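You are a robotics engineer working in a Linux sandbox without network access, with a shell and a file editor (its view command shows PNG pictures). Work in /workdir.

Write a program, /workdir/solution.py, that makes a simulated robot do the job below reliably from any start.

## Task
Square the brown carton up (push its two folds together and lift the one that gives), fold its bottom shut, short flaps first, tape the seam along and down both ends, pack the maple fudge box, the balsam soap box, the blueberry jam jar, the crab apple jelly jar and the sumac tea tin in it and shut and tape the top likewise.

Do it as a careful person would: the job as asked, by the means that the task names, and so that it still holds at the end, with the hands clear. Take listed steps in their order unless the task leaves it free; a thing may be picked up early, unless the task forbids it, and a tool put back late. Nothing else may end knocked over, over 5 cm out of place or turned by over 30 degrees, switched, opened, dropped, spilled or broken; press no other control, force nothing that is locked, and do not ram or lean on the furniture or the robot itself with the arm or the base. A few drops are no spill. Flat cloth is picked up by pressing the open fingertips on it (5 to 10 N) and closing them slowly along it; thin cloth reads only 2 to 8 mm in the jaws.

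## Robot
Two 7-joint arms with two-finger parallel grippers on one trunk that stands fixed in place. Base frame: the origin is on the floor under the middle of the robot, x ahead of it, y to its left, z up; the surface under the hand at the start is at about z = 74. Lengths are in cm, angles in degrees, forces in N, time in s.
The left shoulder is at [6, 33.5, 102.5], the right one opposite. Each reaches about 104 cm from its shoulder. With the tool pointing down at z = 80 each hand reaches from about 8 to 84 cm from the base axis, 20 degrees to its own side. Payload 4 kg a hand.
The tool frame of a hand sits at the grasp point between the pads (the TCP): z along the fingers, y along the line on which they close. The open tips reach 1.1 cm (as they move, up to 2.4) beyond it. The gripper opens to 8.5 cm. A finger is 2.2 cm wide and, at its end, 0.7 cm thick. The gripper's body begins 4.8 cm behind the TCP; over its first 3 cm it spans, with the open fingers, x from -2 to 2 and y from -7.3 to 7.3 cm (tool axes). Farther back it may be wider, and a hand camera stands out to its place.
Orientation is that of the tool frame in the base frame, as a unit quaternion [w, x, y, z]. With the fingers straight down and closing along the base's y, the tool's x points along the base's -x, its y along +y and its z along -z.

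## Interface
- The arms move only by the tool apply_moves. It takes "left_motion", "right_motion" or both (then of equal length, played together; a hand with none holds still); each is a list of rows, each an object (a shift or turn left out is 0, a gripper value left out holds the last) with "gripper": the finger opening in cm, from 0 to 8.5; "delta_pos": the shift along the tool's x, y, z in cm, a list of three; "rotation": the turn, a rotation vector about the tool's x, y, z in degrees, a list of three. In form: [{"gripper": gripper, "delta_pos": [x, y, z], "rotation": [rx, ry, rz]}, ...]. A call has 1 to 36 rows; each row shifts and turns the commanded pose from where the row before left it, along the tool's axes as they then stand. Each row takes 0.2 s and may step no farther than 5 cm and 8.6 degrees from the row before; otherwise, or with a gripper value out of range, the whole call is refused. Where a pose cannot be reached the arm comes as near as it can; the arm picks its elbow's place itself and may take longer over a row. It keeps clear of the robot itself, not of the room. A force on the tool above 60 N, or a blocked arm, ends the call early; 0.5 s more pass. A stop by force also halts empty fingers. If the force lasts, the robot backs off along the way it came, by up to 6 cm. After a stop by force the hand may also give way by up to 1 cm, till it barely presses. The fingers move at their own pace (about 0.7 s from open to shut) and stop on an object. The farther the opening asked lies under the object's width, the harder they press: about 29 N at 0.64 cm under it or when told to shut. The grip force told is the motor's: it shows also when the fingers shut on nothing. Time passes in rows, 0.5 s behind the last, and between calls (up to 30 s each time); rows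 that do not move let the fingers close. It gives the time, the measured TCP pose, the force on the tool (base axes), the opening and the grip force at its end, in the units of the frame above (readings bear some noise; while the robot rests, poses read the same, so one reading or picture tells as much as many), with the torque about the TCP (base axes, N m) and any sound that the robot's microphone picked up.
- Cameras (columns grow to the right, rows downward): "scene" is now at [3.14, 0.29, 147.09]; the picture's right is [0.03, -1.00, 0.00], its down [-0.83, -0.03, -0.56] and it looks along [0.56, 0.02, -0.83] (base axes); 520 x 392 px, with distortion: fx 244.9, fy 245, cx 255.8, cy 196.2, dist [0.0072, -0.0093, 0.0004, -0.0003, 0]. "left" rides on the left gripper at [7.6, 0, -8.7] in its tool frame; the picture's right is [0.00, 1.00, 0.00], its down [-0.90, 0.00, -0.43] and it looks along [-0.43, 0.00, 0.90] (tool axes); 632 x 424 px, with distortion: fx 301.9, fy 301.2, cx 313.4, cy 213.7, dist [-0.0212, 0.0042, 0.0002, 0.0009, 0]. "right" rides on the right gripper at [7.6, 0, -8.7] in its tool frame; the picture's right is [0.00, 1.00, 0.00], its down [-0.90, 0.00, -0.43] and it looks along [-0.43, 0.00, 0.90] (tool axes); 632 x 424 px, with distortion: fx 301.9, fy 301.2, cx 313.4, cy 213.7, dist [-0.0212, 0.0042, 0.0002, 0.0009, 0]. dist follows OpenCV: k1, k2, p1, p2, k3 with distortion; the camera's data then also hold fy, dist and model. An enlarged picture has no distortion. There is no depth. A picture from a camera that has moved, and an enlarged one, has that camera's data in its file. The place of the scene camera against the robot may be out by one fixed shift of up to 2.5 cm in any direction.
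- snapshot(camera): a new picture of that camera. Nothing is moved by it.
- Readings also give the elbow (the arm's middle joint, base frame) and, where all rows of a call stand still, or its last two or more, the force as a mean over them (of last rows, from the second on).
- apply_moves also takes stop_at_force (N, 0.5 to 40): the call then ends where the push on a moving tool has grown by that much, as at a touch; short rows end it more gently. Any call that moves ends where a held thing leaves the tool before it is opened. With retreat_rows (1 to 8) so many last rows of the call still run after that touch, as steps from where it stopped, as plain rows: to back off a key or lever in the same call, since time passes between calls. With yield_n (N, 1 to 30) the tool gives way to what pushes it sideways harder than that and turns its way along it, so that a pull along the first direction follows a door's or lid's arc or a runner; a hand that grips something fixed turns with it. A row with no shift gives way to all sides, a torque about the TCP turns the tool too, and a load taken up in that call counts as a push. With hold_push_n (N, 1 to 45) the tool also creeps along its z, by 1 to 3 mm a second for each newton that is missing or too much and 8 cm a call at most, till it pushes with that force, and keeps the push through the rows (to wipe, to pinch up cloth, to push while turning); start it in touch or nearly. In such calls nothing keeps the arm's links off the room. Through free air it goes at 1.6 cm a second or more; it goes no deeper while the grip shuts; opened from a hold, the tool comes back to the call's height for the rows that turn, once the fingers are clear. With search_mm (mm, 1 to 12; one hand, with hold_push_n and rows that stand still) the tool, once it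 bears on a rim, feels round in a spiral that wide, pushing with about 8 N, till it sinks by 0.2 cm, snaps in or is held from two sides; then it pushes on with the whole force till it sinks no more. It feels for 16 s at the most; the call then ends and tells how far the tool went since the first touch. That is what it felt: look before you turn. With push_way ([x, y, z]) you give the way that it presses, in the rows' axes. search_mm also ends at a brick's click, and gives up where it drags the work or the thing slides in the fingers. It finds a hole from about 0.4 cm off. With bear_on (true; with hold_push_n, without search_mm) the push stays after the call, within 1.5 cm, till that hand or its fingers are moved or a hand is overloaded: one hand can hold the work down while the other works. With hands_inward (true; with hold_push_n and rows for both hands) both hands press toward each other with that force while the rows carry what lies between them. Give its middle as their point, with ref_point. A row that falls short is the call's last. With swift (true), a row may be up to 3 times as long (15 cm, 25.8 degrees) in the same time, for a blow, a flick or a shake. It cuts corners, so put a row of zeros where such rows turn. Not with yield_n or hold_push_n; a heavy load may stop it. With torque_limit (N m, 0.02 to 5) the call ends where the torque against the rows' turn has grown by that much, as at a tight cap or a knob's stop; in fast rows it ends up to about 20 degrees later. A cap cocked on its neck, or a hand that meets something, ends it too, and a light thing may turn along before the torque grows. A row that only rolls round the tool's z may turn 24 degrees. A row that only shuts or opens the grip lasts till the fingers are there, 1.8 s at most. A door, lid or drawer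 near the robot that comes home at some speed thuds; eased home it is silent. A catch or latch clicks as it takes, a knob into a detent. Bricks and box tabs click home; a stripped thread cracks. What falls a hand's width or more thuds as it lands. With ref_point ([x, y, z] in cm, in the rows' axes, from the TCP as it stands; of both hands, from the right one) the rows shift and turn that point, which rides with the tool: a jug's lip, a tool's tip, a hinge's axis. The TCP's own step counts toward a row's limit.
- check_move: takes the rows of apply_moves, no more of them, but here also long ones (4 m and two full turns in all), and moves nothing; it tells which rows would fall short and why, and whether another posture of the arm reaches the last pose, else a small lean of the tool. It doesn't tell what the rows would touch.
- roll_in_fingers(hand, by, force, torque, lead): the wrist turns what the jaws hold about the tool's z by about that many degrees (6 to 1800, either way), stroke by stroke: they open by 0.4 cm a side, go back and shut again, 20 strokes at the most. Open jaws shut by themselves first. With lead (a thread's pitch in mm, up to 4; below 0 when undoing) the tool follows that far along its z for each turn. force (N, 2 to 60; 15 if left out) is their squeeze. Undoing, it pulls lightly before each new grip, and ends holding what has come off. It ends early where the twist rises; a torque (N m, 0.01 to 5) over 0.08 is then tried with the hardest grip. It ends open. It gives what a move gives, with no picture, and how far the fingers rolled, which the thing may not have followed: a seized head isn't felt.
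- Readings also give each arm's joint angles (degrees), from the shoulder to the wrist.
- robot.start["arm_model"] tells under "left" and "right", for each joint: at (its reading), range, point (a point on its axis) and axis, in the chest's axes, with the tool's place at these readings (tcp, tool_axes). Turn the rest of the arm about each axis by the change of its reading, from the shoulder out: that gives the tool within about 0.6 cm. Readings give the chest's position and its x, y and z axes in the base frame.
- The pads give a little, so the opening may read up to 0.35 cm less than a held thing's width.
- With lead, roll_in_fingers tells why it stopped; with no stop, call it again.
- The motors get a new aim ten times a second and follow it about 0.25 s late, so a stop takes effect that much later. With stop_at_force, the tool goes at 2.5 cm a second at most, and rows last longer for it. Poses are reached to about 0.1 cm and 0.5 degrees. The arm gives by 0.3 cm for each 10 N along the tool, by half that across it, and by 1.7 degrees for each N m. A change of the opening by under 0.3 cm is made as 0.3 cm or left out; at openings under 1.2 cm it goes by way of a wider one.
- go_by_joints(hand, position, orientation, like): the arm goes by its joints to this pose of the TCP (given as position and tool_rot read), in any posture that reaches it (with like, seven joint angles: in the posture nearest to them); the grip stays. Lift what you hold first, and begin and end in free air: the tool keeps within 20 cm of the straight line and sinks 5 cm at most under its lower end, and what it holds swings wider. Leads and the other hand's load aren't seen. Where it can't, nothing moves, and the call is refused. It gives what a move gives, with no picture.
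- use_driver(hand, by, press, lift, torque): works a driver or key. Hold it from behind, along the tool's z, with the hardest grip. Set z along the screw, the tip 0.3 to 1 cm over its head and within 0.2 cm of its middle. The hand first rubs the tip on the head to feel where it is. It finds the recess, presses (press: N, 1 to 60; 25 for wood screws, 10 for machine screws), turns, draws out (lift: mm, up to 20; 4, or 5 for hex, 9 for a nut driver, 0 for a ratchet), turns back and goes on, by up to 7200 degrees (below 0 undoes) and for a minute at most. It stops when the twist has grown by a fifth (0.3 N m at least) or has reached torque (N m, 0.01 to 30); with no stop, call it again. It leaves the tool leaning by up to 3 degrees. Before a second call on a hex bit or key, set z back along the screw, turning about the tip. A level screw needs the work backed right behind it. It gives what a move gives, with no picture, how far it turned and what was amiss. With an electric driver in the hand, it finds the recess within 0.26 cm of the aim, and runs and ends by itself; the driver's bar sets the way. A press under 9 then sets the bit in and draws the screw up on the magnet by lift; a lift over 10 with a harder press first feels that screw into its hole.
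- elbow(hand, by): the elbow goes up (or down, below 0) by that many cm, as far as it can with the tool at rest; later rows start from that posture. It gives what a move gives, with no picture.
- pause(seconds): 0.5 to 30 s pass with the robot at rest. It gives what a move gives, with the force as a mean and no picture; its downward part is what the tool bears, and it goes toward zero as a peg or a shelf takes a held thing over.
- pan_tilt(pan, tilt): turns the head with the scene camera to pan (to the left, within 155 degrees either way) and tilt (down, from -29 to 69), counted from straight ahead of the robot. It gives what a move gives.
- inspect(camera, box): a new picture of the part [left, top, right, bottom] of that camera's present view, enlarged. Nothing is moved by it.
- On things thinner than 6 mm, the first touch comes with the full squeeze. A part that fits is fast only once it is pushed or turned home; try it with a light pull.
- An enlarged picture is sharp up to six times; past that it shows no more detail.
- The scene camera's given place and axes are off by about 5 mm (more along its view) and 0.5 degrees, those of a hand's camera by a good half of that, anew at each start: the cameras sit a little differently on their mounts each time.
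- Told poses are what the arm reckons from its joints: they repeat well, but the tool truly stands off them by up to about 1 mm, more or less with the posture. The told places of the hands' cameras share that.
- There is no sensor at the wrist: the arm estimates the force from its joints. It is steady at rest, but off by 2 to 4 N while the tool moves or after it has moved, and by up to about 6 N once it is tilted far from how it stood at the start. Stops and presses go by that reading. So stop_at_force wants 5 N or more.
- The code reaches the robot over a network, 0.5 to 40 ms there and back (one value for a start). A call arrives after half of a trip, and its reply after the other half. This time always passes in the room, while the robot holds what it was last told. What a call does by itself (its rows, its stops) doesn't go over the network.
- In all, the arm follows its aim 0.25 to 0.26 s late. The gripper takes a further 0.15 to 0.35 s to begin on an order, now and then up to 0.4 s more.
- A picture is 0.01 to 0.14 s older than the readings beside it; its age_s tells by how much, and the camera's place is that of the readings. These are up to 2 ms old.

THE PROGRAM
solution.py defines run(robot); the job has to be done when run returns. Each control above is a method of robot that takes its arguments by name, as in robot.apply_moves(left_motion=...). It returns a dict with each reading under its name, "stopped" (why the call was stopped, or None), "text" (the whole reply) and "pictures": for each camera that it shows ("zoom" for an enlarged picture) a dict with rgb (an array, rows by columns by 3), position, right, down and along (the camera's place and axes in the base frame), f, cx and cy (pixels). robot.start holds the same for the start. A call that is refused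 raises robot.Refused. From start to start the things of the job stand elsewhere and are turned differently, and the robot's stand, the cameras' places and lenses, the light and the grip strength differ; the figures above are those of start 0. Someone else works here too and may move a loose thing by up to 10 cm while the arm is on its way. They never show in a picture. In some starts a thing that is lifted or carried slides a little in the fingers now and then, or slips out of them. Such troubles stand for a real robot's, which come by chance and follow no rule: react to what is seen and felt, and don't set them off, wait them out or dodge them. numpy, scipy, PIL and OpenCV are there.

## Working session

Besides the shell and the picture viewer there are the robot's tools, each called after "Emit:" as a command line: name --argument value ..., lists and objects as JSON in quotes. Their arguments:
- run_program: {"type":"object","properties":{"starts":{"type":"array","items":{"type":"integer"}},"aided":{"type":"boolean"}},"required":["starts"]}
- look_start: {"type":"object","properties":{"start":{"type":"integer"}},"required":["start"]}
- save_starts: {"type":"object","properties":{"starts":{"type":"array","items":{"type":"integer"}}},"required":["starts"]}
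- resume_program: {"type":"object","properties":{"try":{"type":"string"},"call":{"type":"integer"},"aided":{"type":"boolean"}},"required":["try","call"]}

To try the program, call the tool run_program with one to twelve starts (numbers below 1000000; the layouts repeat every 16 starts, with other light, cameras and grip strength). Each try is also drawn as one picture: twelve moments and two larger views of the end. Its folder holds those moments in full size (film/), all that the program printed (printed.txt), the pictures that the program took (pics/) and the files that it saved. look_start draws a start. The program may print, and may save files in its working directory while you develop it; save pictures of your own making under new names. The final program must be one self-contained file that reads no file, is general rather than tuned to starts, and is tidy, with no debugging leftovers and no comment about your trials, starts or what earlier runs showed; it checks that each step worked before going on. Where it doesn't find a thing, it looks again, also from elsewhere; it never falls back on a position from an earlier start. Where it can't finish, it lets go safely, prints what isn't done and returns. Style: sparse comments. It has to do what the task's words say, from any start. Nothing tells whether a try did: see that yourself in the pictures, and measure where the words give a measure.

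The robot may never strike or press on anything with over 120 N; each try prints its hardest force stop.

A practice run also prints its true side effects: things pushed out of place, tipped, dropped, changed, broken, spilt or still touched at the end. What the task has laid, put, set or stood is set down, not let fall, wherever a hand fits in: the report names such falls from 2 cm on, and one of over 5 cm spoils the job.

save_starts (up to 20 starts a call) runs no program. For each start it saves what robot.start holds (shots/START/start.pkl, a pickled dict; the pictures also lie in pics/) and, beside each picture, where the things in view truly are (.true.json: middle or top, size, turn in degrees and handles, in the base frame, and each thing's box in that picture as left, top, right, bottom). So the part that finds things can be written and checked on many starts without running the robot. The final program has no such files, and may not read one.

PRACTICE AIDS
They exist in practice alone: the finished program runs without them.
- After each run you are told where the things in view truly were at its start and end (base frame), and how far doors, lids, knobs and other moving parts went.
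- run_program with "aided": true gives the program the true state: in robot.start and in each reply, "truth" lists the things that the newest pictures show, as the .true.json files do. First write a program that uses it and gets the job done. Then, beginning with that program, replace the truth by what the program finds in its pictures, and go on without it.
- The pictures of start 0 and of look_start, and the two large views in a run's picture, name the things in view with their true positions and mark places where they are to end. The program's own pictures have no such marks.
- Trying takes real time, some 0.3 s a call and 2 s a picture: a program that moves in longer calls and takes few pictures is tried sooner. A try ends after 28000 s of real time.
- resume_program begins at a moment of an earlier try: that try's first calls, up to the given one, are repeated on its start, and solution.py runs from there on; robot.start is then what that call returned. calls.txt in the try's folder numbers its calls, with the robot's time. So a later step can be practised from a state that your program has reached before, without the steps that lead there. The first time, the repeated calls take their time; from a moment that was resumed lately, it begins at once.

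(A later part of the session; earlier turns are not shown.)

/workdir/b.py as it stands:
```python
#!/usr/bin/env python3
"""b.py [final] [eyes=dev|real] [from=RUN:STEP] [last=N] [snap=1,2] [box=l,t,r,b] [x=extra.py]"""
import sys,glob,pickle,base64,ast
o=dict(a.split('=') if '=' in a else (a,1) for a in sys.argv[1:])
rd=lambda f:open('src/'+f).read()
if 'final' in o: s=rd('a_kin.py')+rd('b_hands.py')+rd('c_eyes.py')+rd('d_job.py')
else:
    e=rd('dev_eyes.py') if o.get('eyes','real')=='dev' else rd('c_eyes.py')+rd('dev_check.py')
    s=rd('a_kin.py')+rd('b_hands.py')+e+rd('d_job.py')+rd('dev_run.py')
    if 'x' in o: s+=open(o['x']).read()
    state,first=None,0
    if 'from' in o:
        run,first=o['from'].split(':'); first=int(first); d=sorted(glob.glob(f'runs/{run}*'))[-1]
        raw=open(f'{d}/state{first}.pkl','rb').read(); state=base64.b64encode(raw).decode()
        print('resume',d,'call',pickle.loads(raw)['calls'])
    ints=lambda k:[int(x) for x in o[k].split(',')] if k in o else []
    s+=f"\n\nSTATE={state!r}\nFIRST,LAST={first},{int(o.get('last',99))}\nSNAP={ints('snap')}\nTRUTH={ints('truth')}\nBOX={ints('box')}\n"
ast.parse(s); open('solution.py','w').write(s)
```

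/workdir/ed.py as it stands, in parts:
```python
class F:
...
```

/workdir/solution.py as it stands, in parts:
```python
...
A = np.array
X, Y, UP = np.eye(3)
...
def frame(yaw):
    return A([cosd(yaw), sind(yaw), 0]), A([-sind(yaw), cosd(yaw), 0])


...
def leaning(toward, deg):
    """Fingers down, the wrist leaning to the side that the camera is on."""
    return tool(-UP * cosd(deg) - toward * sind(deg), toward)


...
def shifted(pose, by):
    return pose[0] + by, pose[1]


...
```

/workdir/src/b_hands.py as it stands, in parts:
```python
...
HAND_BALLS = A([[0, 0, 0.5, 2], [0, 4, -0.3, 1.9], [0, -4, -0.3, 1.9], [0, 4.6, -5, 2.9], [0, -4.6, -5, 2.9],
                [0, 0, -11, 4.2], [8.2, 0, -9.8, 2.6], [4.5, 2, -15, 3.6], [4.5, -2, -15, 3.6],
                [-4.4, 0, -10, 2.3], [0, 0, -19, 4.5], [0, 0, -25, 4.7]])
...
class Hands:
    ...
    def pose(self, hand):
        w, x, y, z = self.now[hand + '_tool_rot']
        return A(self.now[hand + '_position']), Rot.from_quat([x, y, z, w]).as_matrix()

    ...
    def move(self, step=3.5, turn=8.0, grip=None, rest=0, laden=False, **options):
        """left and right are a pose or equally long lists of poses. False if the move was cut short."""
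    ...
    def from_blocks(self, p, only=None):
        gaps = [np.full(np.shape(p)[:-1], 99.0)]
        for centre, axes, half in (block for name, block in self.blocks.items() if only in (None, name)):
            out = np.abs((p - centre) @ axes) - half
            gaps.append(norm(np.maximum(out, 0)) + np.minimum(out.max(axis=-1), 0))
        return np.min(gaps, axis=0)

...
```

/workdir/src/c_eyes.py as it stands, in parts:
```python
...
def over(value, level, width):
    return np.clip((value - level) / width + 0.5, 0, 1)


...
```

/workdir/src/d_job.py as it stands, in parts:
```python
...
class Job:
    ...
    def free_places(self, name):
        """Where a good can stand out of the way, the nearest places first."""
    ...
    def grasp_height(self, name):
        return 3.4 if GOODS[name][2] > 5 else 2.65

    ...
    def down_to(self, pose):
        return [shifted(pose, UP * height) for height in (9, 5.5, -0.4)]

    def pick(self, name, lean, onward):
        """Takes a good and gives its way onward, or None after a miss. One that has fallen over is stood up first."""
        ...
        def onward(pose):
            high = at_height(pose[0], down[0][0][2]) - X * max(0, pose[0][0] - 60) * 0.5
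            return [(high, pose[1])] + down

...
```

```bash
cd /workdir && cat > e1.py <<'E'
from ed import F
f=F('c_eyes.py')
f("""        lit = over(logs.max(axis=2), 3.9, 0.3)
""","""        lit, unlike_card = over(logs.max(axis=2), 3.9, 0.3), over(r - g - 2.5 * (g - b), 0, 0.2)
""")
f("over(warm, 0.17, 0.14) * over(r - g - 2.5 * (g - b), 0, 0.2),","over(warm, 0.17, 0.14) * unlike_card,")
f("""                    room = min((hands.from_blocks(p + HAND_BALLS[:, :3] @ R.T) - HAND_BALLS[:, 3]).min() for p, R in poses)
""","""                    room = min(map(hands.room_at, poses))
""")
f=F('b_hands.py')
f("""    def clearance(self, hand, q):
""","""    def room_at(self, pose):
        return (self.from_blocks(pose[0] + HAND_BALLS[:, :3] @ pose[1].T) - HAND_BALLS[:, 3]).min()

    def clearance(self, hand, q):
""")
f=F('d_job.py')
f("""        balls = A([p + UP * h + HAND_BALLS[:, :3] @ R.T for h in (0, 8)])
        room.append((self.hands.from_blocks(balls) - HAND_BALLS[:, 3]).min())
""","""        room += [self.hands.room_at(shifted(pose, UP * height)) for height in (0, 8)]
""")
f("""            ends = [(p, leaning(frame(yaw)[0], max(lean - 90, -68))) for p in places for yaw in range(0, 360, 30)]
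            for end in sorted(ends, key=awkward)[:10:2]:
                yield {'left': [(pose[0] + UP * 17, leaning(spot.s, 6)), pose, shifted(pose, UP * 9)] + self.down_to(end),
""","""            look = pose[0] + UP * 17, leaning(spot.s, 6)
            ends = [(p, leaning(frame(yaw)[0], max(lean - 90, -68))) for p in places for yaw in range(0, 360, 30)]
            for end in sorted(ends, key=awkward)[:10:2]:
                yield {'left': [look, pose, shifted(pose, UP * 9)] + self.down_to(end),
""")
f("""            hands.move(left=[pose for pose in down[::-1] if pose[0][2] > hands.aim['left'][0][2] + 1] or down[0], step=2)
""","""            up = [pose for pose in down[::-1] if pose[0][2] > hands.aim['left'][0][2] + 1]
            hands.move(left=up or down[0], step=2)
""")
f("""        way = self.pick(name, 12, lambda pose: self.down_to((self.free_places(name)[0] + UP * self.grasp_height(name), pose[1])))
""","""        def onward(pose):
            return self.down_to((self.free_places(name)[0] + UP * self.grasp_height(name), pose[1]))

        way = self.pick(name, 12, onward)
""")
f("""        except (Trouble, robot.Refused) as trouble:
            print('Stopped while""","""        except Exception as trouble:
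            print('Stopped while""")
E
python3 e1.py; awk 'length>120{print FILENAME": "FNR": "$0}' src/[abcd]_*.py; ./b.py final; cat > unused.py <<'E'
import ast,re,collections
s=open('solution.py').read(); t=ast.parse(s)
names=collections.Counter(re.findall(r'[A-Za-z_]\w*',re.sub(r'""".*?"""','',s,flags=re.S)))
for n in ast.walk(t):
    if isinstance(n,(ast.FunctionDef,ast.ClassDef)) and names[n.name]<2: print('unused def',n.name)
    if isinstance(n,ast.FunctionDef):
        st={x.id for x in ast.walk(n) if isinstance(x,ast.Name) and isinstance(x.ctx,ast.Store)}|{a.arg for a in n.args.args}
        ld={x.id for x in ast.walk(n) if isinstance(x,ast.Name) and isinstance(x.ctx,ast.Load)}
        u=st-ld-{'_','self'}
        if u: print('unused local',n.name,u)
for n in t.body:
    if isinstance(n,ast.Assign):
        for x in ast.walk(n.targets[0]):
            if isinstance(x,ast.Name) and names[x.id]<2: print('unused global',x.id)
E
python3 unused.py; wc solution.py; sh mall.sh | cut -c1-150
```

```text
unused def run
 1747 10705 86165 solution.py
0 ok work [48. -9.] 21 calls 289 rows 2036 swings 51 T~779 cpu 15 suma[41, 0]>[58, 16] blue[52, 8]>[58, 26] bals[66, 4]>[68, 22] flat+4.4
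     taping the top {'low': 4.9} 
1 ok work [46.  -7.2] 24 calls 292 rows 2062 swings 48 T~774 cpu 16 mapl[46, -2]>[39, 21] suma[54, -11]>[65, 12] crab[32, -8]>[51, 22] blue[21, -5]>[6
     taping the bottom {'post': 2.5} 
     taping the top {'post': 2.5, 'low': 4.9, 'leaf': 1.6} 
2 ok work [48. -9.] 21 calls 257 rows 1910 swings 41 T~696 cpu 14 bals[62, 13]>[60, 19]
     taping the top {'low': 4.9} 
3 ok work [47.  -8.1] 22 calls 274 rows 1909 swings 50 T~741 cpu 15 bals[60, 12]>[64, 15] crab[47, 18]>[47, 21]
     taping the bottom {'post': 2.9} 
     packing {'room': 4.9} ('left', 4, [24.0, 19.0, 77.0], [0.1, 0.2, -1.0], ['put_in', 'pick', 'grip'])
     taping the top {'post': 2.9, 'low': 4.9} 
4 ok work [47.  -8.1] 22 calls 294 rows 2053 swings 50 T~782 cpu 16 suma[44, 0]>[58, 17] bals[58, 2]>[69, 20] blue[35, 0]>[30, 11] mapl[46, 14]>[46, 2
     taping the bottom {'post': 2.9} 
     taping the top {'post': 2.9, 'low': 4.9} 
5 ok work [48.5 -9.5] 20 calls 259 rows 1920 swings 44 T~711 cpu 15 bals[65, -1]>[69, 20]
     taping the top {'low': 4.9} 
6 ok work [47.  -8.1] 22 calls 271 rows 1956 swings 44 T~725 cpu 15 blue[47, 15]>[38, 17] bals[58, 16]>[66, 17]
     taping the bottom {'post': 2.9} 
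     taping the top {'post': 2.9, 'low': 4.9} 
7 ok work [47.  -8.1] 22 calls 273 rows 1943 swings 50 T~747 cpu 15 mapl[49, 8]>[39, 15] suma[28, 8]>[39, 26]
     taping the bottom {'post': 2.9} 
     packing {'room': 2.9} ('left', 6, [41.0, 1.0, 100.0], [0.2, 0.0, -1.0], ['put_in', 'place'])
     taping the top {'post': 2.9, 'low': 4.9} 
8 ok work [46.5 -7.6] 23 calls 284 rows 1979 swings 51 T~765 cpu 15 suma[52, -2]>[63, 15] bals[61, 3]>[60, 26] mapl[51, 16]>[48, 24]
     taping the bottom {'post': 2.7} 
     taping the top {'post': 2.7, 'low': 4.9, 'leaf': 1.6} 
9 ok work [42.  -3.4] 30 calls 297 rows 2110 swings 39 T~752 cpu 16 bals[47, 13]>[54, 23] blue[26, 8]>[34, 32] suma[59, 11]>[63, 15] mapl[39, 22]>[46,
     folding the first short flap {'room': 1.9} ('left', 4, [34.0, -8.0, 80.0], [0.3, -0.8, -0.5], ['go'])
     taping the bottom {'post': 1.5} 
     taping the top {'post': 1.5, 'low': 4.9, 'leaf': 1.7} 
10 ok work [48. -9.] 21 calls 286 rows 2079 swings 39 T~739 cpu 15 suma[53, -4]>[58, 18] blue[40, -1]>[40, 26] bals[62, 8]>[68, 21] mapl[46, 16]>[40, 
     taping the top {'low': 4.9} 
11 ok work [47.  -8.1] 22 calls 272 rows 1905 swings 53 T~750 cpu 14 crab[38, 16]>[34, 18] flat+1.7
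     folding the first short flap {'room': 4.6} ('left', 4, [36.0, -7.0, 80.0], [0.3, -0.8, -0.5], ['go'])
     taping the bottom {'post': 2.9} 
     packing {'room': 3.1} ('left', 4, [30.0, 29.0, 77.0], [-0.0, -0.2, -1.0], ['put_in', 'pick', 'grip'])
     taping the top {'post': 2.9, 'low': 4.9} 
12 ok work [41.5 -2.9] 31 calls 272 rows 1933 swings 41 T~709 cpu 15 crab[49, 12]>[56, 19] mapl[41, 22]>[68, 28]
     taping the bottom {'post': 1.4} 
     taping the top {'post': 1.4, 'low': 4.9} 
13 ok work [47.  -8.1] 22 calls 281 rows 2044 swings 46 T~756 cpu 15 bals[47, 1]>[59, 18] suma[38, 4]>[43, 26] mapl[45, 15]>[55, 30]
     taping the bottom {'post': 2.9} 
     taping the top {'post': 2.9, 'low': 4.9} 
14 ok work [43.5 -4.8] 28 calls 255 rows 1822 swings 49 T~708 cpu 14
     folding the first short flap {'room': 3.5} ('left', 4, [34.0, -9.0, 80.0], [0.3, -0.8, -0.5], ['go'])
     taping the bottom {'post': 1.8} 
     packing {'room': 2.2} ('left', 4, [28.0, 32.0, 77.0], [0.0, 0.4, -0.9], ['put_in', 'pick', 'grip'])
     taping the top {'post': 1.8, 'low': 4.9, 'leaf': 1.5} 
15 ok work [47.  -8.1] 22 calls 258 rows 1894 swings 48 T~720 cpu 14 flat+0.6
     taping the bottom {'post': 2.9} 
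     taping the top {'post': 2.9, 'low': 4.9} 
```

```bash
cd /workdir && ./b.py final && cp -r src src_060
```

```text
(no output)
```

Emit:
run_program --starts '[80,81,82,83,84,85,86,87]'

```text
start 80: the program ran to its end; ended at 926 s after 425 calls; force stops 0; side effects: none; picture: runs/060_start80/film.png
truly, at the start (base frame, cm): brown carton middle [59.2, -20.5, 74.2], turned -68.0 degrees; maple fudge box middle [45.0, 24.1, 75.7], turned 29.0 degrees; brown carton inside top [55.1, -22.1, 82.8], turned -68.0 degrees; balsam soap box middle [66.3, 4.1, 75.4], turned 119.0 degrees; blueberry jam jar middle [51.6, 7.7, 77.0], turned -66.0 degrees; crab apple jelly jar middle [38.9, 12.8, 77.0], turned 104.0 degrees; sumac tea tin middle [40.7, 0.3, 77.1], turned -105.0 degrees; brown carton back bottom flap middle [56.9, -39.7, 75.2], turned to 0.0 degrees (shut 90.0, open 0.0); brown carton back wall middle [65.6, -36.2, 75.2], turned to 178.0 degrees (shut 90.0, open 0.0); red tape gun middle [61.6, -58.7, 76.9], turned 22.0 degrees; brown carton front bottom flap middle [50.5, -24.0, 74.2], turned to 0.0 degrees (shut 90.0, open 0.0); brown carton left bottom flap middle [49.6, -20.6, 74.9], turned to 0.0 degrees (shut 90.0, open 0.0); brown carton back top flap middle [74.3, -32.7, 75.2], turned to 0.0 degrees (shut 90.0, open 0.0); brown carton left wall middle [57.9, -17.2, 74.9], turned to 2.0 degrees (shut 90.0, open 0.0); brown carton front top flap middle [67.9, -17.0, 74.2], turned to 0.0 degrees (shut 90.0, open 0.0); brown carton left top flap middle [66.3, -13.9, 74.9], turned to 0.0 degrees (shut 90.0, open 0.0)
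truly, at the end (base frame, cm): brown carton middle [45.3, -1.4, 79.2], turned 20.0 degrees; maple fudge box middle [42.0, -11.4, 76.5], turned 19.0 degrees; balsam soap box middle [55.6, -6.6, 76.1], turned 20.0 degrees; blueberry jam jar middle [49.2, -8.7, 77.3], turned -16.0 degrees; crab apple jelly jar middle [49.3, -14.4, 77.3], turned 123.0 degrees; sumac tea tin middle [45.8, -4.5, 77.4], turned -27.0 degrees; brown carton left top flap middle [41.1, -12.0, 83.9], turned to 89.9 degrees (shut 90.0, open 0.0); brown carton left wall middle [37.1, -13.6, 79.2], turned to 87.7 degrees (shut 90.0, open 0.0); brown carton back top flap middle [50.4, -13.4, 84.3], turned to 90.2 degrees (shut 90.0, open 0.0); brown carton back wall middle [51.8, -17.5, 79.2], turned to 92.3 degrees (shut 90.0, open 0.0); red tape gun middle [61.2, -58.8, 76.9], turned 23.0 degrees; brown carton left bottom flap middle [41.1, -12.0, 74.5], turned to 89.7 degrees (shut 90.0, open 0.0)
truly, parts that move: brown carton back bottom flap turns from 90 (shut) to 0 (open) degrees: 0 at the start, -0.1 to 90.3 on the way, 90 at the end; brown carton back wall turns from 90 (shut) to 0 (open) degrees: 178 at the start, 88.3 to 178 on the way, 92.3 at the end; brown carton front bottom flap turns from 90 (shut) to 0 (open) degrees: 0 at the start, -2.1 to 90.3 on the way, 90 at the end; brown carton left bottom flap turns from 90 (shut) to 0 (open) degrees: 0 at the start, 0 to 135.8 on the way, 89.7 at the end; brown carton back top flap turns from 90 (shut) to 0 (open) degrees: 0 at the start, -0.9 to 90.3 on the way, 90.2 at the end; brown carton left wall turns from 90 (shut) to 0 (open) degrees: 2 at the start, 2 to 91.7 on the way, 87.7 at the end; brown carton front top flap turns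 from 90 (shut) to 0 (open) degrees: 0 at the start, -1.4 to 90.3 on the way, 90.2 at the end; brown carton left top flap turns from 90 (shut) to 0 (open) degrees: 0 at the start, 0 to 129.8 on the way, 89.9 at the end
Once more: the tape gun slipped out.
The carton is packed and taped.

start 81: the program ran to its end; ended at 938 s after 420 calls; force stops 0; side effects: none; picture: runs/060_start81/film.png
truly, at the start (base frame, cm): brown carton middle [37.0, -24.5, 74.2], turned -90.0 degrees; maple fudge box middle [46.1, -1.5, 75.7], turned -1.0 degrees; brown carton inside top [32.5, -24.5, 82.8], turned -90.0 degrees; balsam soap box middle [27.5, 14.9, 75.4], turned 148.0 degrees; blueberry jam jar middle [20.6, -5.4, 77.0], turned -84.0 degrees; crab apple jelly jar middle [31.6, -7.5, 77.0], turned 72.0 degrees; sumac tea tin middle [53.8, -10.6, 77.1], turned -91.0 degrees; brown carton back top flap middle [46.4, -41.5, 75.2], turned to 0.0 degrees (shut 90.0, open 0.0); brown carton back wall middle [37.0, -41.5, 75.2], turned to 178.0 degrees (shut 90.0, open 0.0); brown carton left wall middle [37.0, -21.0, 74.9], turned to 2.0 degrees (shut 90.0, open 0.0); red tape gun middle [38.8, -67.8, 76.9], turned 5.0 degrees; brown carton left top flap middle [46.0, -21.0, 74.9], turned to 0.0 degrees (shut 90.0, open 0.0); brown carton left bottom flap middle [28.0, -21.0, 74.9], turned to 0.0 degrees (shut 90.0, open 0.0); carton leaflet middle [77.9, -33.0, 87.3], turned -90.0 degrees; brown carton front top flap middle [46.4, -24.5, 74.2], turned to 0.0 degrees (shut 90.0, open 0.0); brown carton front bottom flap middle [27.6, -24.5, 74.2], turned to 0.0 degrees (shut 90.0, open 0.0)
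truly, at the end (base frame, cm): brown carton middle [42.6, 0.2, 79.2], turned 23.0 degrees; maple fudge box middle [40.0, -10.4, 76.5], turned 23.0 degrees; brown carton inside top [45.9, -7.8, 74.8], turned 23.0 degrees; balsam soap box middle [53.7, -4.7, 76.1], turned 23.0 degrees; blueberry jam jar middle [47.5, -7.4, 77.3], turned -151.0 degrees; crab apple jelly jar middle [47.5, -13.0, 77.3], turned 64.0 degrees; sumac tea tin middle [43.7, -3.0, 77.4], turned 113.0 degrees; red tape gun middle [38.4, -68.0, 76.9], turned 5.0 degrees; brown carton left top flap middle [38.9, -10.6, 83.9], turned to 90.0 degrees (shut 90.0, open 0.0); brown carton left wall middle [35.0, -12.4, 79.2], turned to 87.7 degrees (shut 90.0, open 0.0); brown carton back top flap middle [48.2, -11.5, 84.3], turned to 90.2 degrees (shut 90.0, open 0.0); brown carton back wall middle [49.9, -15.5, 79.2], turned to 92.3 degrees (shut 90.0, open 0.0); brown carton left bottom flap middle [38.9, -10.6, 74.5], turned to 89.7 degrees (shut 90.0, open 0.0)
truly, parts that move: brown carton back top flap turns from 90 (shut) to 0 (open) degrees: 0 at the start, -0.2 to 90.3 on the way, 90.2 at the end; brown carton back wall turns from 90 (shut) to 0 (open) degrees: 178 at the start, 88.9 to 178 on the way, 92.3 at the end; brown carton left wall turns from 90 (shut) to 0 (open) degrees: 2 at the start, 2 to 91.1 on the way, 87.7 at the end; brown carton left top flap turns from 90 (shut) to 0 (open) degrees: 0 at the start, 0 to 130.4 on the way, 90 at the end; brown carton left bottom flap turns from 90 (shut) to 0 (open) degrees: 0 at the start, 0 to 136.8 on the way, 89.7 at the end; brown carton front top flap turns from 90 (shut) to 0 (open) degrees: 0 at the start, -0.1 to 90.3 on the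 way, 90.2 at the end; brown carton front bottom flap turns from 90 (shut) to 0 (open) degrees: 0 at the start, -2.4 to 90.3 on the way, 90 at the end; brown carton back bottom flap turns from 90 (shut) to 0 (open) degrees: 0 at the start, -0.3 to 90.3 on the way, 90 at the end
The carton is packed and taped.

start 82: the program ran to its end; ended at 848 s after 375 calls; force stops 0; side effects: none; picture: runs/060_start82/film.png
truly, at the start (base frame, cm): brown carton middle [52.0, -4.5, 74.2], turned -90.0 degrees; maple fudge box middle [53.7, 31.5, 75.7], turned -145.0 degrees; brown carton inside top [47.5, -4.5, 82.8], turned -90.0 degrees; balsam soap box middle [61.5, 12.7, 75.4], turned 171.0 degrees; blueberry jam jar middle [43.8, 32.8, 77.0], turned -3.0 degrees; crab apple jelly jar middle [42.2, 18.6, 77.0], turned 61.0 degrees; sumac tea tin middle [72.5, 20.4, 77.1], turned 93.0 degrees; brown carton back wall middle [52.0, -21.5, 75.2], turned to 178.0 degrees (shut 90.0, open 0.0); brown carton back bottom flap middle [42.6, -21.5, 75.2], turned to 0.0 degrees (shut 90.0, open 0.0); brown carton back top flap middle [61.4, -21.5, 75.2], turned to 0.0 degrees (shut 90.0, open 0.0); brown carton left wall middle [52.0, -1.0, 74.9], turned to 2.0 degrees (shut 90.0, open 0.0); brown carton front bottom flap middle [42.6, -4.5, 74.2], turned to 0.0 degrees (shut 90.0, open 0.0); brown carton front top flap middle [61.4, -4.5, 74.2], turned to 0.0 degrees (shut 90.0, open 0.0); brown carton left bottom flap middle [43.0, -1.0, 74.9], turned to 0.0 degrees (shut 90.0, open 0.0); brown carton left top flap middle [61.0, -1.0, 74.9], turned to 0.0 degrees (shut 90.0, open 0.0); red tape gun middle [53.8, -47.8, 76.9], turned 5.0 degrees
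truly, at the end (base frame, cm): brown carton middle [44.9, -1.0, 79.2], turned 20.0 degrees; maple fudge box middle [41.4, -11.4, 76.5], turned -159.0 degrees; balsam soap box middle [55.2, -6.4, 76.1], turned 20.0 degrees; blueberry jam jar middle [48.9, -8.9, 77.3], turned 17.0 degrees; crab apple jelly jar middle [49.0, -14.3, 77.3], turned 51.0 degrees; sumac tea tin middle [45.4, -4.4, 77.4], turned 173.0 degrees; red tape gun middle [53.9, -48.0, 76.9], turned 5.0 degrees; brown carton left top flap middle [40.7, -11.6, 83.9], turned to 90.0 degrees (shut 90.0, open 0.0); brown carton left wall middle [36.7, -13.3, 79.2], turned to 87.7 degrees (shut 90.0, open 0.0); brown carton back top flap middle [50.0, -13.0, 84.3], turned to 90.2 degrees (shut 90.0, open 0.0); brown carton back wall middle [51.5, -17.1, 79.2], turned to 92.3 degrees (shut 90.0, open 0.0); brown carton left bottom flap middle [40.7, -11.6, 74.5], turned to 89.7 degrees (shut 90.0, open 0.0)
truly, parts that move: brown carton back wall turns from 90 (shut) to 0 (open) degrees: 178 at the start, 89.5 to 178 on the way, 92.3 at the end; brown carton back bottom flap turns from 90 (shut) to 0 (open) degrees: 0 at the start, -0.2 to 90.3 on the way, 90 at the end; brown carton back top flap turns from 90 (shut) to 0 (open) degrees: 0 at the start, -0.4 to 90.3 on the way, 90.2 at the end; brown carton left wall turns from 90 (shut) to 0 (open) degrees: 2 at the start, 2 to 90.5 on the way, 87.7 at the end; brown carton front bottom flap turns from 90 (shut) to 0 (open) degrees: 0 at the start, -3 to 90.3 on the way, 90 at the end; brown carton front top flap turns from 90 (shut) to 0 (open) degrees: 0 at the start, -0.5 to 90.3 on the way, 90.2 at the end; brown carton left bottom flap turns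 from 90 (shut) to 0 (open) degrees: 0 at the start, 0 to 132.8 on the way, 89.7 at the end; brown carton left top flap turns from 90 (shut) to 0 (open) degrees: 0 at the start, 0 to 130 on the way, 90 at the end
The carton is packed and taped.

start 83: the program ran to its end; ended at 858 s after 394 calls; force stops 0; side effects: none; picture: runs/060_start83/film.png
truly, at the start (base frame, cm): brown carton middle [42.2, -8.8, 74.2], turned -82.0 degrees; maple fudge box middle [35.2, 29.4, 75.7], turned -59.0 degrees; brown carton inside top [37.8, -9.4, 82.8], turned -82.0 degrees; balsam soap box middle [60.0, 11.5, 75.4], turned -168.0 degrees; blueberry jam jar middle [24.1, 19.0, 77.0], turned -79.0 degrees; crab apple jelly jar middle [47.2, 18.0, 77.0], turned 51.0 degrees; sumac tea tin middle [34.3, 16.7, 77.1], turned -160.0 degrees; brown carton back wall middle [44.5, -25.6, 75.2], turned to 178.0 degrees (shut 90.0, open 0.0); brown carton left wall middle [41.8, -5.3, 74.9], turned to 2.0 degrees (shut 90.0, open 0.0); brown carton back top flap middle [53.8, -24.3, 75.2], turned to 0.0 degrees (shut 90.0, open 0.0); brown carton back bottom flap middle [35.2, -26.8, 75.2], turned to 0.0 degrees (shut 90.0, open 0.0); brown carton front top flap middle [51.5, -7.5, 74.2], turned to 0.0 degrees (shut 90.0, open 0.0); brown carton front bottom flap middle [32.9, -10.0, 74.2], turned to 0.0 degrees (shut 90.0, open 0.0); brown carton left top flap middle [50.7, -4.1, 74.9], turned to 0.0 degrees (shut 90.0, open 0.0); brown carton left bottom flap middle [32.9, -6.5, 74.9], turned to 0.0 degrees (shut 90.0, open 0.0); carton leaflet middle [80.1, -13.7, 87.3], turned -94.0 degrees
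truly, at the end (base frame, cm): brown carton middle [43.0, 0.1, 79.2], turned 23.0 degrees; maple fudge box middle [39.9, -10.5, 76.5], turned 23.0 degrees; balsam soap box middle [53.8, -4.9, 76.1], turned -158.0 degrees; blueberry jam jar middle [47.8, -7.3, 77.3], turned -117.0 degrees; crab apple jelly jar middle [47.8, -13.1, 77.3], turned 73.0 degrees; sumac tea tin middle [43.8, -3.1, 77.4], turned -107.0 degrees; red tape gun middle [49.3, -50.8, 76.9], turned -6.0 degrees; brown carton left top flap middle [39.3, -10.7, 83.9], turned to 90.0 degrees (shut 90.0, open 0.0); brown carton left wall middle [35.4, -12.5, 79.2], turned to 87.7 degrees (shut 90.0, open 0.0); brown carton back top flap middle [48.6, -11.7, 84.3], turned to 90.1 degrees (shut 90.0, open 0.0); brown carton back wall middle [50.3, -15.7, 79.2], turned to 92.3 degrees (shut 90.0, open 0.0); brown carton left bottom flap middle [39.3, -10.7, 74.5], turned to 89.7 degrees (shut 90.0, open 0.0)
truly, parts that move: brown carton back wall turns from 90 (shut) to 0 (open) degrees: 178 at the start, 89.6 to 178 on the way, 92.3 at the end; brown carton left wall turns from 90 (shut) to 0 (open) degrees: 2 at the start, 2 to 90.4 on the way, 87.7 at the end; brown carton back top flap turns from 90 (shut) to 0 (open) degrees: 0 at the start, -0.5 to 90.3 on the way, 90.1 at the end; brown carton back bottom flap turns from 90 (shut) to 0 (open) degrees: 0 at the start, -0.2 to 90.3 on the way, 90 at the end; brown carton front top flap turns from 90 (shut) to 0 (open) degrees: 0 at the start, -0.6 to 90.3 on the way, 90.2 at the end; brown carton front bottom flap turns from 90 (shut) to 0 (open) degrees: 0 at the start, -2.5 to 90.3 on the way, 90 at the end; brown carton left top flap turns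 from 90 (shut) to 0 (open) degrees: 0 at the start, 0 to 129.4 on the way, 90 at the end; brown carton left bottom flap turns from 90 (shut) to 0 (open) degrees: 0 at the start, 0 to 136.3 on the way, 89.7 at the end
The carton is packed and taped.

start 84: the program ran to its end; ended at 977 s after 446 calls; force stops 0; side effects: none; picture: runs/060_start84/film.png
truly, at the start (base frame, cm): brown carton middle [38.2, -19.8, 74.2], turned -96.0 degrees; maple fudge box middle [46.0, 13.7, 75.7], turned -22.0 degrees; brown carton inside top [33.7, -19.3, 82.8], turned -96.0 degrees; balsam soap box middle [57.5, 1.7, 75.4], turned -158.0 degrees; blueberry jam jar middle [35.3, 0.0, 77.0], turned 162.0 degrees; crab apple jelly jar middle [34.8, 19.6, 77.0], turned -158.0 degrees; sumac tea tin middle [43.9, -0.2, 77.1], turned -43.0 degrees; brown carton back top flap middle [45.8, -37.6, 75.2], turned to 0.0 degrees (shut 90.0, open 0.0); brown carton back wall middle [36.5, -36.7, 75.2], turned to 178.0 degrees (shut 90.0, open 0.0); red tape gun middle [47.8, -60.0, 76.9], turned 13.0 degrees; brown carton front top flap middle [47.5, -20.7, 74.2], turned to 0.0 degrees (shut 90.0, open 0.0); brown carton left top flap middle [47.4, -17.2, 74.9], turned to 0.0 degrees (shut 90.0, open 0.0); brown carton back bottom flap middle [27.1, -35.7, 75.2], turned to 0.0 degrees (shut 90.0, open 0.0); brown carton left wall middle [38.5, -16.3, 74.9], turned to 2.0 degrees (shut 90.0, open 0.0); brown carton front bottom flap middle [28.8, -18.8, 74.2], turned to 0.0 degrees (shut 90.0, open 0.0); brown carton left bottom flap middle [29.5, -15.4, 74.9], turned to 0.0 degrees (shut 90.0, open 0.0)
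truly, at the end (base frame, cm): brown carton middle [43.5, -0.2, 79.2], turned 22.0 degrees; maple fudge box middle [40.7, -10.7, 76.5], turned 22.0 degrees; brown carton inside top [46.9, -8.2, 74.8], turned 22.0 degrees; balsam soap box middle [54.3, -5.1, 76.1], turned -158.0 degrees; blueberry jam jar middle [48.3, -7.5, 77.3], turned -146.0 degrees; crab apple jelly jar middle [48.3, -13.3, 77.3], turned -105.0 degrees; sumac tea tin middle [44.4, -3.5, 77.4], turned 9.0 degrees; red tape gun middle [47.4, -59.8, 76.9], turned 13.0 degrees; brown carton left top flap middle [39.8, -11.0, 83.9], turned to 90.0 degrees (shut 90.0, open 0.0); brown carton left wall middle [35.9, -12.8, 79.2], turned to 87.7 degrees (shut 90.0, open 0.0); brown carton back top flap middle [49.1, -12.0, 84.3], turned to 90.1 degrees (shut 90.0, open 0.0); brown carton back wall middle [50.8, -16.0, 79.2], turned to 92.3 degrees (shut 90.0, open 0.0); brown carton left bottom flap middle [39.8, -11.0, 74.5], turned to 89.7 degrees (shut 90.0, open 0.0)
truly, parts that move: brown carton back top flap turns from 90 (shut) to 0 (open) degrees: 0 at the start, -0.4 to 90.3 on the way, 90.1 at the end; brown carton back wall turns from 90 (shut) to 0 (open) degrees: 178 at the start, 88.1 to 178 on the way, 92.3 at the end; brown carton front top flap turns from 90 (shut) to 0 (open) degrees: 0 at the start, -0.5 to 90.3 on the way, 90.2 at the end; brown carton left top flap turns from 90 (shut) to 0 (open) degrees: 0 at the start, 0 to 129.6 on the way, 90 at the end; brown carton back bottom flap turns from 90 (shut) to 0 (open) degrees: 0 at the start, 0 to 90.3 on the way, 90 at the end; brown carton left wall turns from 90 (shut) to 0 (open) degrees: 2 at the start, 2 to 91.9 on the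 way, 87.7 at the end; brown carton front bottom flap turns from 90 (shut) to 0 (open) degrees: 0 at the start, -2.4 to 90.3 on the way, 90 at the end; brown carton left bottom flap turns from 90 (shut) to 0 (open) degrees: 0 at the start, 0 to 135.7 on the way, 89.7 at the end
The carton is packed and taped.

start 85: the program ran to its end; ended at 847 s after 397 calls; force stops 0; side effects: none; picture: runs/060_start85/film.png
truly, at the start (base frame, cm): brown carton middle [41.7, -10.0, 74.2], turned -83.0 degrees; maple fudge box middle [57.3, 29.1, 75.7], turned 145.0 degrees; brown carton inside top [37.3, -10.5, 82.8], turned -83.0 degrees; balsam soap box middle [64.9, -1.4, 75.4], turned -159.0 degrees; blueberry jam jar middle [41.0, 12.5, 77.0], turned 54.0 degrees; crab apple jelly jar middle [36.1, 25.8, 77.0], turned -113.0 degrees; sumac tea tin middle [57.5, 17.0, 77.1], turned -21.0 degrees; brown carton back top flap middle [53.0, -25.8, 75.2], turned to 0.0 degrees (shut 90.0, open 0.0); brown carton front top flap middle [51.1, -8.9, 74.2], turned to 0.0 degrees (shut 90.0, open 0.0); brown carton left top flap middle [50.3, -5.5, 74.9], turned to 0.0 degrees (shut 90.0, open 0.0); brown carton back wall middle [43.7, -26.9, 75.2], turned to 178.0 degrees (shut 90.0, open 0.0); brown carton left wall middle [41.3, -6.5, 74.9], turned to 2.0 degrees (shut 90.0, open 0.0); brown carton back bottom flap middle [34.4, -27.9, 75.2], turned to 0.0 degrees (shut 90.0, open 0.0); brown carton front bottom flap middle [32.4, -11.1, 74.2], turned to 0.0 degrees (shut 90.0, open 0.0); brown carton left bottom flap middle [32.4, -7.5, 74.9], turned to 0.0 degrees (shut 90.0, open 0.0); carton leaflet middle [86.8, -11.2, 87.3], turned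 -99.0 degrees
truly, at the end (base frame, cm): brown carton middle [45.6, -1.3, 79.2], turned 20.0 degrees; maple fudge box middle [42.0, -11.5, 76.5], turned -161.0 degrees; balsam soap box middle [56.0, -6.7, 76.1], turned -161.0 degrees; blueberry jam jar middle [49.8, -8.9, 77.3], turned 43.0 degrees; crab apple jelly jar middle [49.7, -14.6, 77.3], turned 116.0 degrees; sumac tea tin middle [46.1, -4.4, 77.4], turned -151.0 degrees; red tape gun middle [57.3, -48.2, 76.9], turned -9.0 degrees; brown carton left top flap middle [41.3, -11.8, 83.9], turned to 89.9 degrees (shut 90.0, open 0.0); brown carton left wall middle [37.3, -13.5, 79.2], turned to 87.7 degrees (shut 90.0, open 0.0); brown carton back top flap middle [50.5, -13.4, 84.3], turned to 90.2 degrees (shut 90.0, open 0.0); brown carton back wall middle [52.0, -17.4, 79.2], turned to 92.3 degrees (shut 90.0, open 0.0); brown carton left bottom flap middle [41.3, -11.8, 74.5], turned to 89.7 degrees (shut 90.0, open 0.0)
truly, parts that move: brown carton back top flap turns from 90 (shut) to 0 (open) degrees: 0 at the start, -0.3 to 90.3 on the way, 90.2 at the end; brown carton front top flap turns from 90 (shut) to 0 (open) degrees: 0 at the start, -1.2 to 90.3 on the way, 90.2 at the end; brown carton left top flap turns from 90 (shut) to 0 (open) degrees: 0 at the start, 0 to 130.5 on the way, 89.9 at the end; brown carton back wall turns from 90 (shut) to 0 (open) degrees: 178 at the start, 87.6 to 178 on the way, 92.3 at the end; brown carton left wall turns from 90 (shut) to 0 (open) degrees: 2 at the start, 2 to 92.4 on the way, 87.7 at the end; brown carton back bottom flap turns from 90 (shut) to 0 (open) degrees: 0 at the start, -0.3 to 90.3 on the way, 90 at the end; brown carton front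 bottom flap turns from 90 (shut) to 0 (open) degrees: 0 at the start, -2.5 to 90.3 on the way, 90 at the end; brown carton left bottom flap turns from 90 (shut) to 0 (open) degrees: 0 at the start, 0 to 134.4 on the way, 89.7 at the end
Once more: the tape gun slipped out.
The carton is packed and taped.

start 86: the program ran to its end; ended at 905 s after 419 calls; force stops 0; side effects: none; picture: runs/060_start86/film.png
truly, at the start (base frame, cm): brown carton middle [52.0, -3.5, 74.2], turned -109.0 degrees; maple fudge box middle [45.2, 27.0, 75.7], turned 107.0 degrees; brown carton inside top [47.8, -2.1, 82.8], turned -109.0 degrees; balsam soap box middle [57.8, 15.6, 75.4], turned 133.0 degrees; blueberry jam jar middle [47.3, 15.2, 77.0], turned 153.0 degrees; crab apple jelly jar middle [37.6, 32.0, 77.0], turned -179.0 degrees; sumac tea tin middle [58.0, 25.9, 77.1], turned 27.0 degrees; brown carton back wall middle [46.6, -19.6, 75.2], turned to 178.0 degrees (shut 90.0, open 0.0); brown carton back top flap middle [55.5, -22.6, 75.2], turned to 0.0 degrees (shut 90.0, open 0.0); brown carton front top flap middle [60.9, -6.5, 74.2], turned to 0.0 degrees (shut 90.0, open 0.0); brown carton left wall middle [53.2, -0.2, 74.9], turned to 2.0 degrees (shut 90.0, open 0.0); brown carton back bottom flap middle [37.7, -16.6, 75.2], turned to 0.0 degrees (shut 90.0, open 0.0); brown carton left top flap middle [61.7, -3.0, 74.9], turned to 0.0 degrees (shut 90.0, open 0.0); brown carton front bottom flap middle [43.1, -0.5, 74.2], turned to 0.0 degrees (shut 90.0, open 0.0); brown carton left bottom flap middle [44.6, 2.7, 74.9], turned to 0.0 degrees (shut 90.0, open 0.0); carton leaflet middle [81.8, -14.8, 87.3], turned -81.0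 degrees
truly, at the end (base frame, cm): brown carton middle [43.3, -0.2, 79.2], turned 22.0 degrees; maple fudge box middle [40.2, -10.2, 76.5], turned 22.0 degrees; brown carton inside top [46.5, -8.2, 74.8], turned 22.0 degrees; balsam soap box middle [54.0, -4.6, 76.1], turned -159.0 degrees; blueberry jam jar middle [47.7, -7.2, 77.3], turned 175.0 degrees; crab apple jelly jar middle [47.9, -12.8, 77.3], turned 173.0 degrees; sumac tea tin middle [44.0, -3.0, 77.4], turned 109.0 degrees; red tape gun middle [49.5, -50.8, 76.9], turned 6.0 degrees; brown carton left top flap middle [39.5, -10.9, 83.9], turned to 89.9 degrees (shut 90.0, open 0.0); brown carton left wall middle [35.6, -12.7, 79.2], turned to 87.7 degrees (shut 90.0, open 0.0); brown carton back top flap middle [48.8, -12.0, 84.3], turned to 90.2 degrees (shut 90.0, open 0.0); brown carton back wall middle [50.4, -16.0, 79.2], turned to 92.3 degrees (shut 90.0, open 0.0); brown carton left bottom flap middle [39.5, -10.9, 74.5], turned to 89.7 degrees (shut 90.0, open 0.0)
truly, parts that move: brown carton back wall turns from 90 (shut) to 0 (open) degrees: 178 at the start, 89.6 to 178 on the way, 92.3 at the end; brown carton back top flap turns from 90 (shut) to 0 (open) degrees: 0 at the start, -0.9 to 90.3 on the way, 90.2 at the end; brown carton front top flap turns from 90 (shut) to 0 (open) degrees: 0 at the start, -3.4 to 90.3 on the way, 90.2 at the end; brown carton left wall turns from 90 (shut) to 0 (open) degrees: 2 at the start, 2 to 90.4 on the way, 87.7 at the end; brown carton back bottom flap turns from 90 (shut) to 0 (open) degrees: 0 at the start, -0.4 to 90.3 on the way, 90 at the end; brown carton left top flap turns from 90 (shut) to 0 (open) degrees: 0 at the start, 0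 to 128.8 on the way, 89.9 at the end; brown carton front bottom flap turns from 90 (shut) to 0 (open) degrees: 0 at the start, -1.8 to 90.3 on the way, 90 at the end; brown carton left bottom flap turns from 90 (shut) to 0 (open) degrees: 0 at the start, 0 to 135.3 on the way, 89.7 at the end
Once more: the tape gun slipped out.
The carton is packed and taped.

start 87: the program ran to its end; ended at 989 s after 444 calls; force stops 0; side effects: none; picture: runs/060_start87/film.png
truly, at the start (base frame, cm): brown carton middle [42.0, -9.5, 74.2], turned -90.0 degrees; maple fudge box middle [49.1, 7.8, 75.7], turned -24.0 degrees; brown carton inside top [37.5, -9.5, 82.8], turned -90.0 degrees; balsam soap box middle [48.7, 28.8, 75.4], turned -76.0 degrees; blueberry jam jar middle [61.5, 16.0, 77.0], turned -51.0 degrees; crab apple jelly jar middle [28.8, 28.1, 77.0], turned 13.0 degrees; sumac tea tin middle [28.4, 7.9, 77.1], turned -94.0 degrees; brown carton front top flap middle [51.4, -9.5, 74.2], turned to 0.0 degrees (shut 90.0, open 0.0); brown carton left top flap middle [51.0, -6.0, 74.9], turned to 0.0 degrees (shut 90.0, open 0.0); brown carton back top flap middle [51.4, -26.5, 75.2], turned to 0.0 degrees (shut 90.0, open 0.0); brown carton left wall middle [42.0, -6.0, 74.9], turned to 2.0 degrees (shut 90.0, open 0.0); brown carton back wall middle [42.0, -26.5, 75.2], turned to 178.0 degrees (shut 90.0, open 0.0); brown carton left bottom flap middle [33.0, -6.0, 74.9], turned to 0.0 degrees (shut 90.0, open 0.0); brown carton front bottom flap middle [32.6, -9.5, 74.2], turned to 0.0 degrees (shut 90.0, open 0.0); brown carton back bottom flap middle [32.6, -26.5, 75.2], turned to 0.0 degrees (shut 90.0, open 0.0); carton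 leaflet middle [82.9, -18.0, 87.3], turned -90.0 degrees
truly, at the end (base frame, cm): brown carton middle [43.6, -0.4, 79.2], turned 22.0 degrees; maple fudge box middle [40.9, -10.8, 76.5], turned 22.0 degrees; balsam soap box middle [54.5, -5.4, 76.1], turned -158.0 degrees; blueberry jam jar middle [48.2, -7.8, 77.3], turned -29.0 degrees; crab apple jelly jar middle [48.6, -13.7, 77.3], turned -174.0 degrees; sumac tea tin middle [44.4, -3.4, 77.4], turned -38.0 degrees; red tape gun middle [43.9, -52.8, 76.9], turned 5.0 degrees; brown carton left top flap middle [39.9, -11.1, 83.9], turned to 90.0 degrees (shut 90.0, open 0.0); brown carton left wall middle [36.0, -12.9, 79.2], turned to 87.7 degrees (shut 90.0, open 0.0); brown carton back top flap middle [49.2, -12.2, 84.3], turned to 90.2 degrees (shut 90.0, open 0.0); brown carton back wall middle [50.8, -16.2, 79.2], turned to 92.3 degrees (shut 90.0, open 0.0); brown carton left bottom flap middle [39.9, -11.1, 74.5], turned to 89.7 degrees (shut 90.0, open 0.0)
truly, parts that move: brown carton front top flap turns from 90 (shut) to 0 (open) degrees: 0 at the start, -0.6 to 90.3 on the way, 90.2 at the end; brown carton left top flap turns from 90 (shut) to 0 (open) degrees: 0 at the start, 0 to 129.2 on the way, 90 at the end; brown carton back top flap turns from 90 (shut) to 0 (open) degrees: 0 at the start, -0.4 to 90.3 on the way, 90.2 at the end; brown carton left wall turns from 90 (shut) to 0 (open) degrees: 2 at the start, 2 to 89.9 on the way, 87.7 at the end; brown carton back wall turns from 90 (shut) to 0 (open) degrees: 178 at the start, 90.1 to 178 on the way, 92.3 at the end; brown carton left bottom flap turns from 90 (shut) to 0 (open) degrees: 0 at the start, 0 to 136.8 on the way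, 89.7 at the end; brown carton front bottom flap turns from 90 (shut) to 0 (open) degrees: 0 at the start, -2.9 to 90.3 on the way, 90 at the end; brown carton back bottom flap turns from 90 (shut) to 0 (open) degrees: 0 at the start, -0.1 to 90.3 on the way, 90 at the end
Once more: the tape gun slipped out.
Once more: the tape gun slipped out.
Once more: a hand came down on the gun.
The carton is packed and taped.
```

```bash
cd /workdir; ls runs/060_start80 runs/060_start80/film; ls runs/060_start80/pics | grep png | tr '\n' ' '; head -c 1500 runs/060_start80/calls.txt; for s in 80 81 82 83 84 85 86 87; do echo == $s; grep -n -i "left the tool\|thud\|stopped" runs/060_start$s/calls.txt | cut -c1-200; done
```

```text
runs/060_start80:
calls.txt
film
film.png
pics
printed.txt
solution.py

runs/060_start80/film:
00_0s.png
01_27s.png
02_61s.png
03_105s.png
04_143s.png
05_210s.png
06_300s.png
07_474s.png
08_570s.png
09_673s.png
10_832s.png
11_926s.png
000_left.png 000_right.png 000_scene.png 006_scene.png 007_scene.png 008_scene.png 009_zoom.png 011_left.png 014_left.png 018_right.png 021_right.png 023_scene.png 024_zoom.png 025_scene.png 026_scene.png 027_right.png 028_zoom.png 030_scene.png 031_left.png 035_left.png 049_left.png 065_left.png 078_zoom.png 079_scene.png 080_zoom.png 089_scene.png 090_zoom.png 097_left.png 098_right.png 102_scene.png 103_zoom.png 128_zoom.png 129_zoom.png 139_zoom.png 140_zoom.png 151_zoom.png 152_zoom.png 161_zoom.png 162_zoom.png 190_right.png 194_right.png 198_right.png 200_right.png 212_right.png 218_right.png 222_right.png 234_right.png 236_right.png 242_zoom.png 246_right.png 256_zoom.png 257_zoom.png 264_zoom.png 265_zoom.png 277_zoom.png 278_zoom.png 282_left.png 292_left.png 294_zoom.png 295_zoom.png 298_left.png 308_left.png 310_zoom.png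 311_zoom.png 313_left.png 323_left.png 325_zoom.png 326_zoom.png 330_left.png 340_left.png 342_zoom.png 343_zoom.png 349_left.png 358_left.png 360_zoom.png 361_zoom.png 367_zoom.png 368_zoom.png 392_right.png 396_right.png 401_scene.png 402_right.png 405_right.png 413_right.png 417_right.png 420_right.png 423_right.png 433_right.png 439_right.png 442_right.png 454_right.png 456_right.png 461_zoom.png 465_right.png 1 2.7 s go_by_joints
2 5.2 s go_by_joints
3 6.9 s apply_moves
4 8.0 s pan_tilt
5 8.0 s snapshot
6 8.0 s snapshot
7 8.2 s snapshot
8 8.7 s inspect
9 13.1 s apply_moves
10 13.1 s snapshot
11 19.9 s apply_moves
12 19.9 s snapshot
13 24.1 s apply_moves
14 26.8 s apply_moves
15 26.8 s snapshot
16 32.8 s apply_moves
17 32.8 s snapshot
18 35.8 s apply_moves
19 35.8 s snapshot
20 36.2 s inspect
21 36.2 s snapshot
22 36.4 s snapshot
23 36.5 s snapshot
24 43.1 s inspect
25 45.2 s snapshot
26 45.2 s snapshot
27 50.2 s go_by_joints
28 54.0 s go_by_joints
29 54.0 s snapshot
30 55.2 s apply_moves
31 58.9 s apply_moves
32 60.7 s apply_moves
33 63.4 s apply_moves
34 66.6 s apply_moves
35 67.7 s apply_moves
36 68.8 s apply_moves
37 69.9 s apply_moves
38 71.5 s apply_moves
39 73.0 s apply_moves
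40 73.0 s snapshot
41 74.2 s apply_moves
42 77.9 s apply_moves
43 80.0 s apply_moves
44 82.6 s apply_moves
45 85.8 s apply_moves
46 86.9 s apply_moves
47 88.2 s apply_moves
48 89.1 s apply_moves
49 90.3 s apply_moves
50 97.8 s go_by_joints
51 105.3 s go_by_joints
52 105.3 s snapshot
53 106.7 s apply_moves
54 110.4 s apply_moves
55 112.5 s apply_moves
56 115.7 s apply_moves
57 118.6 s apply_moves
58 120.1 s apply_moves
59 122.0 s apply_moves
60 122.9 s apply_moves
61 125.6 s apply_moves
62 125.6 s inspect
63 127.6 s snapshot
64 127.9 s inspect
65 131.7 s apply_moves
66 133.4 s apply_moves
67 135.1 s apply_moves
68 137.6 s apply_moves
69 140.1 s apply_moves
70 143.4 s apply_moves
71 143.4 s snapshot
72 14== 80
== 81
== 82
== 83
== 84
== 85
== 86
== 87
```

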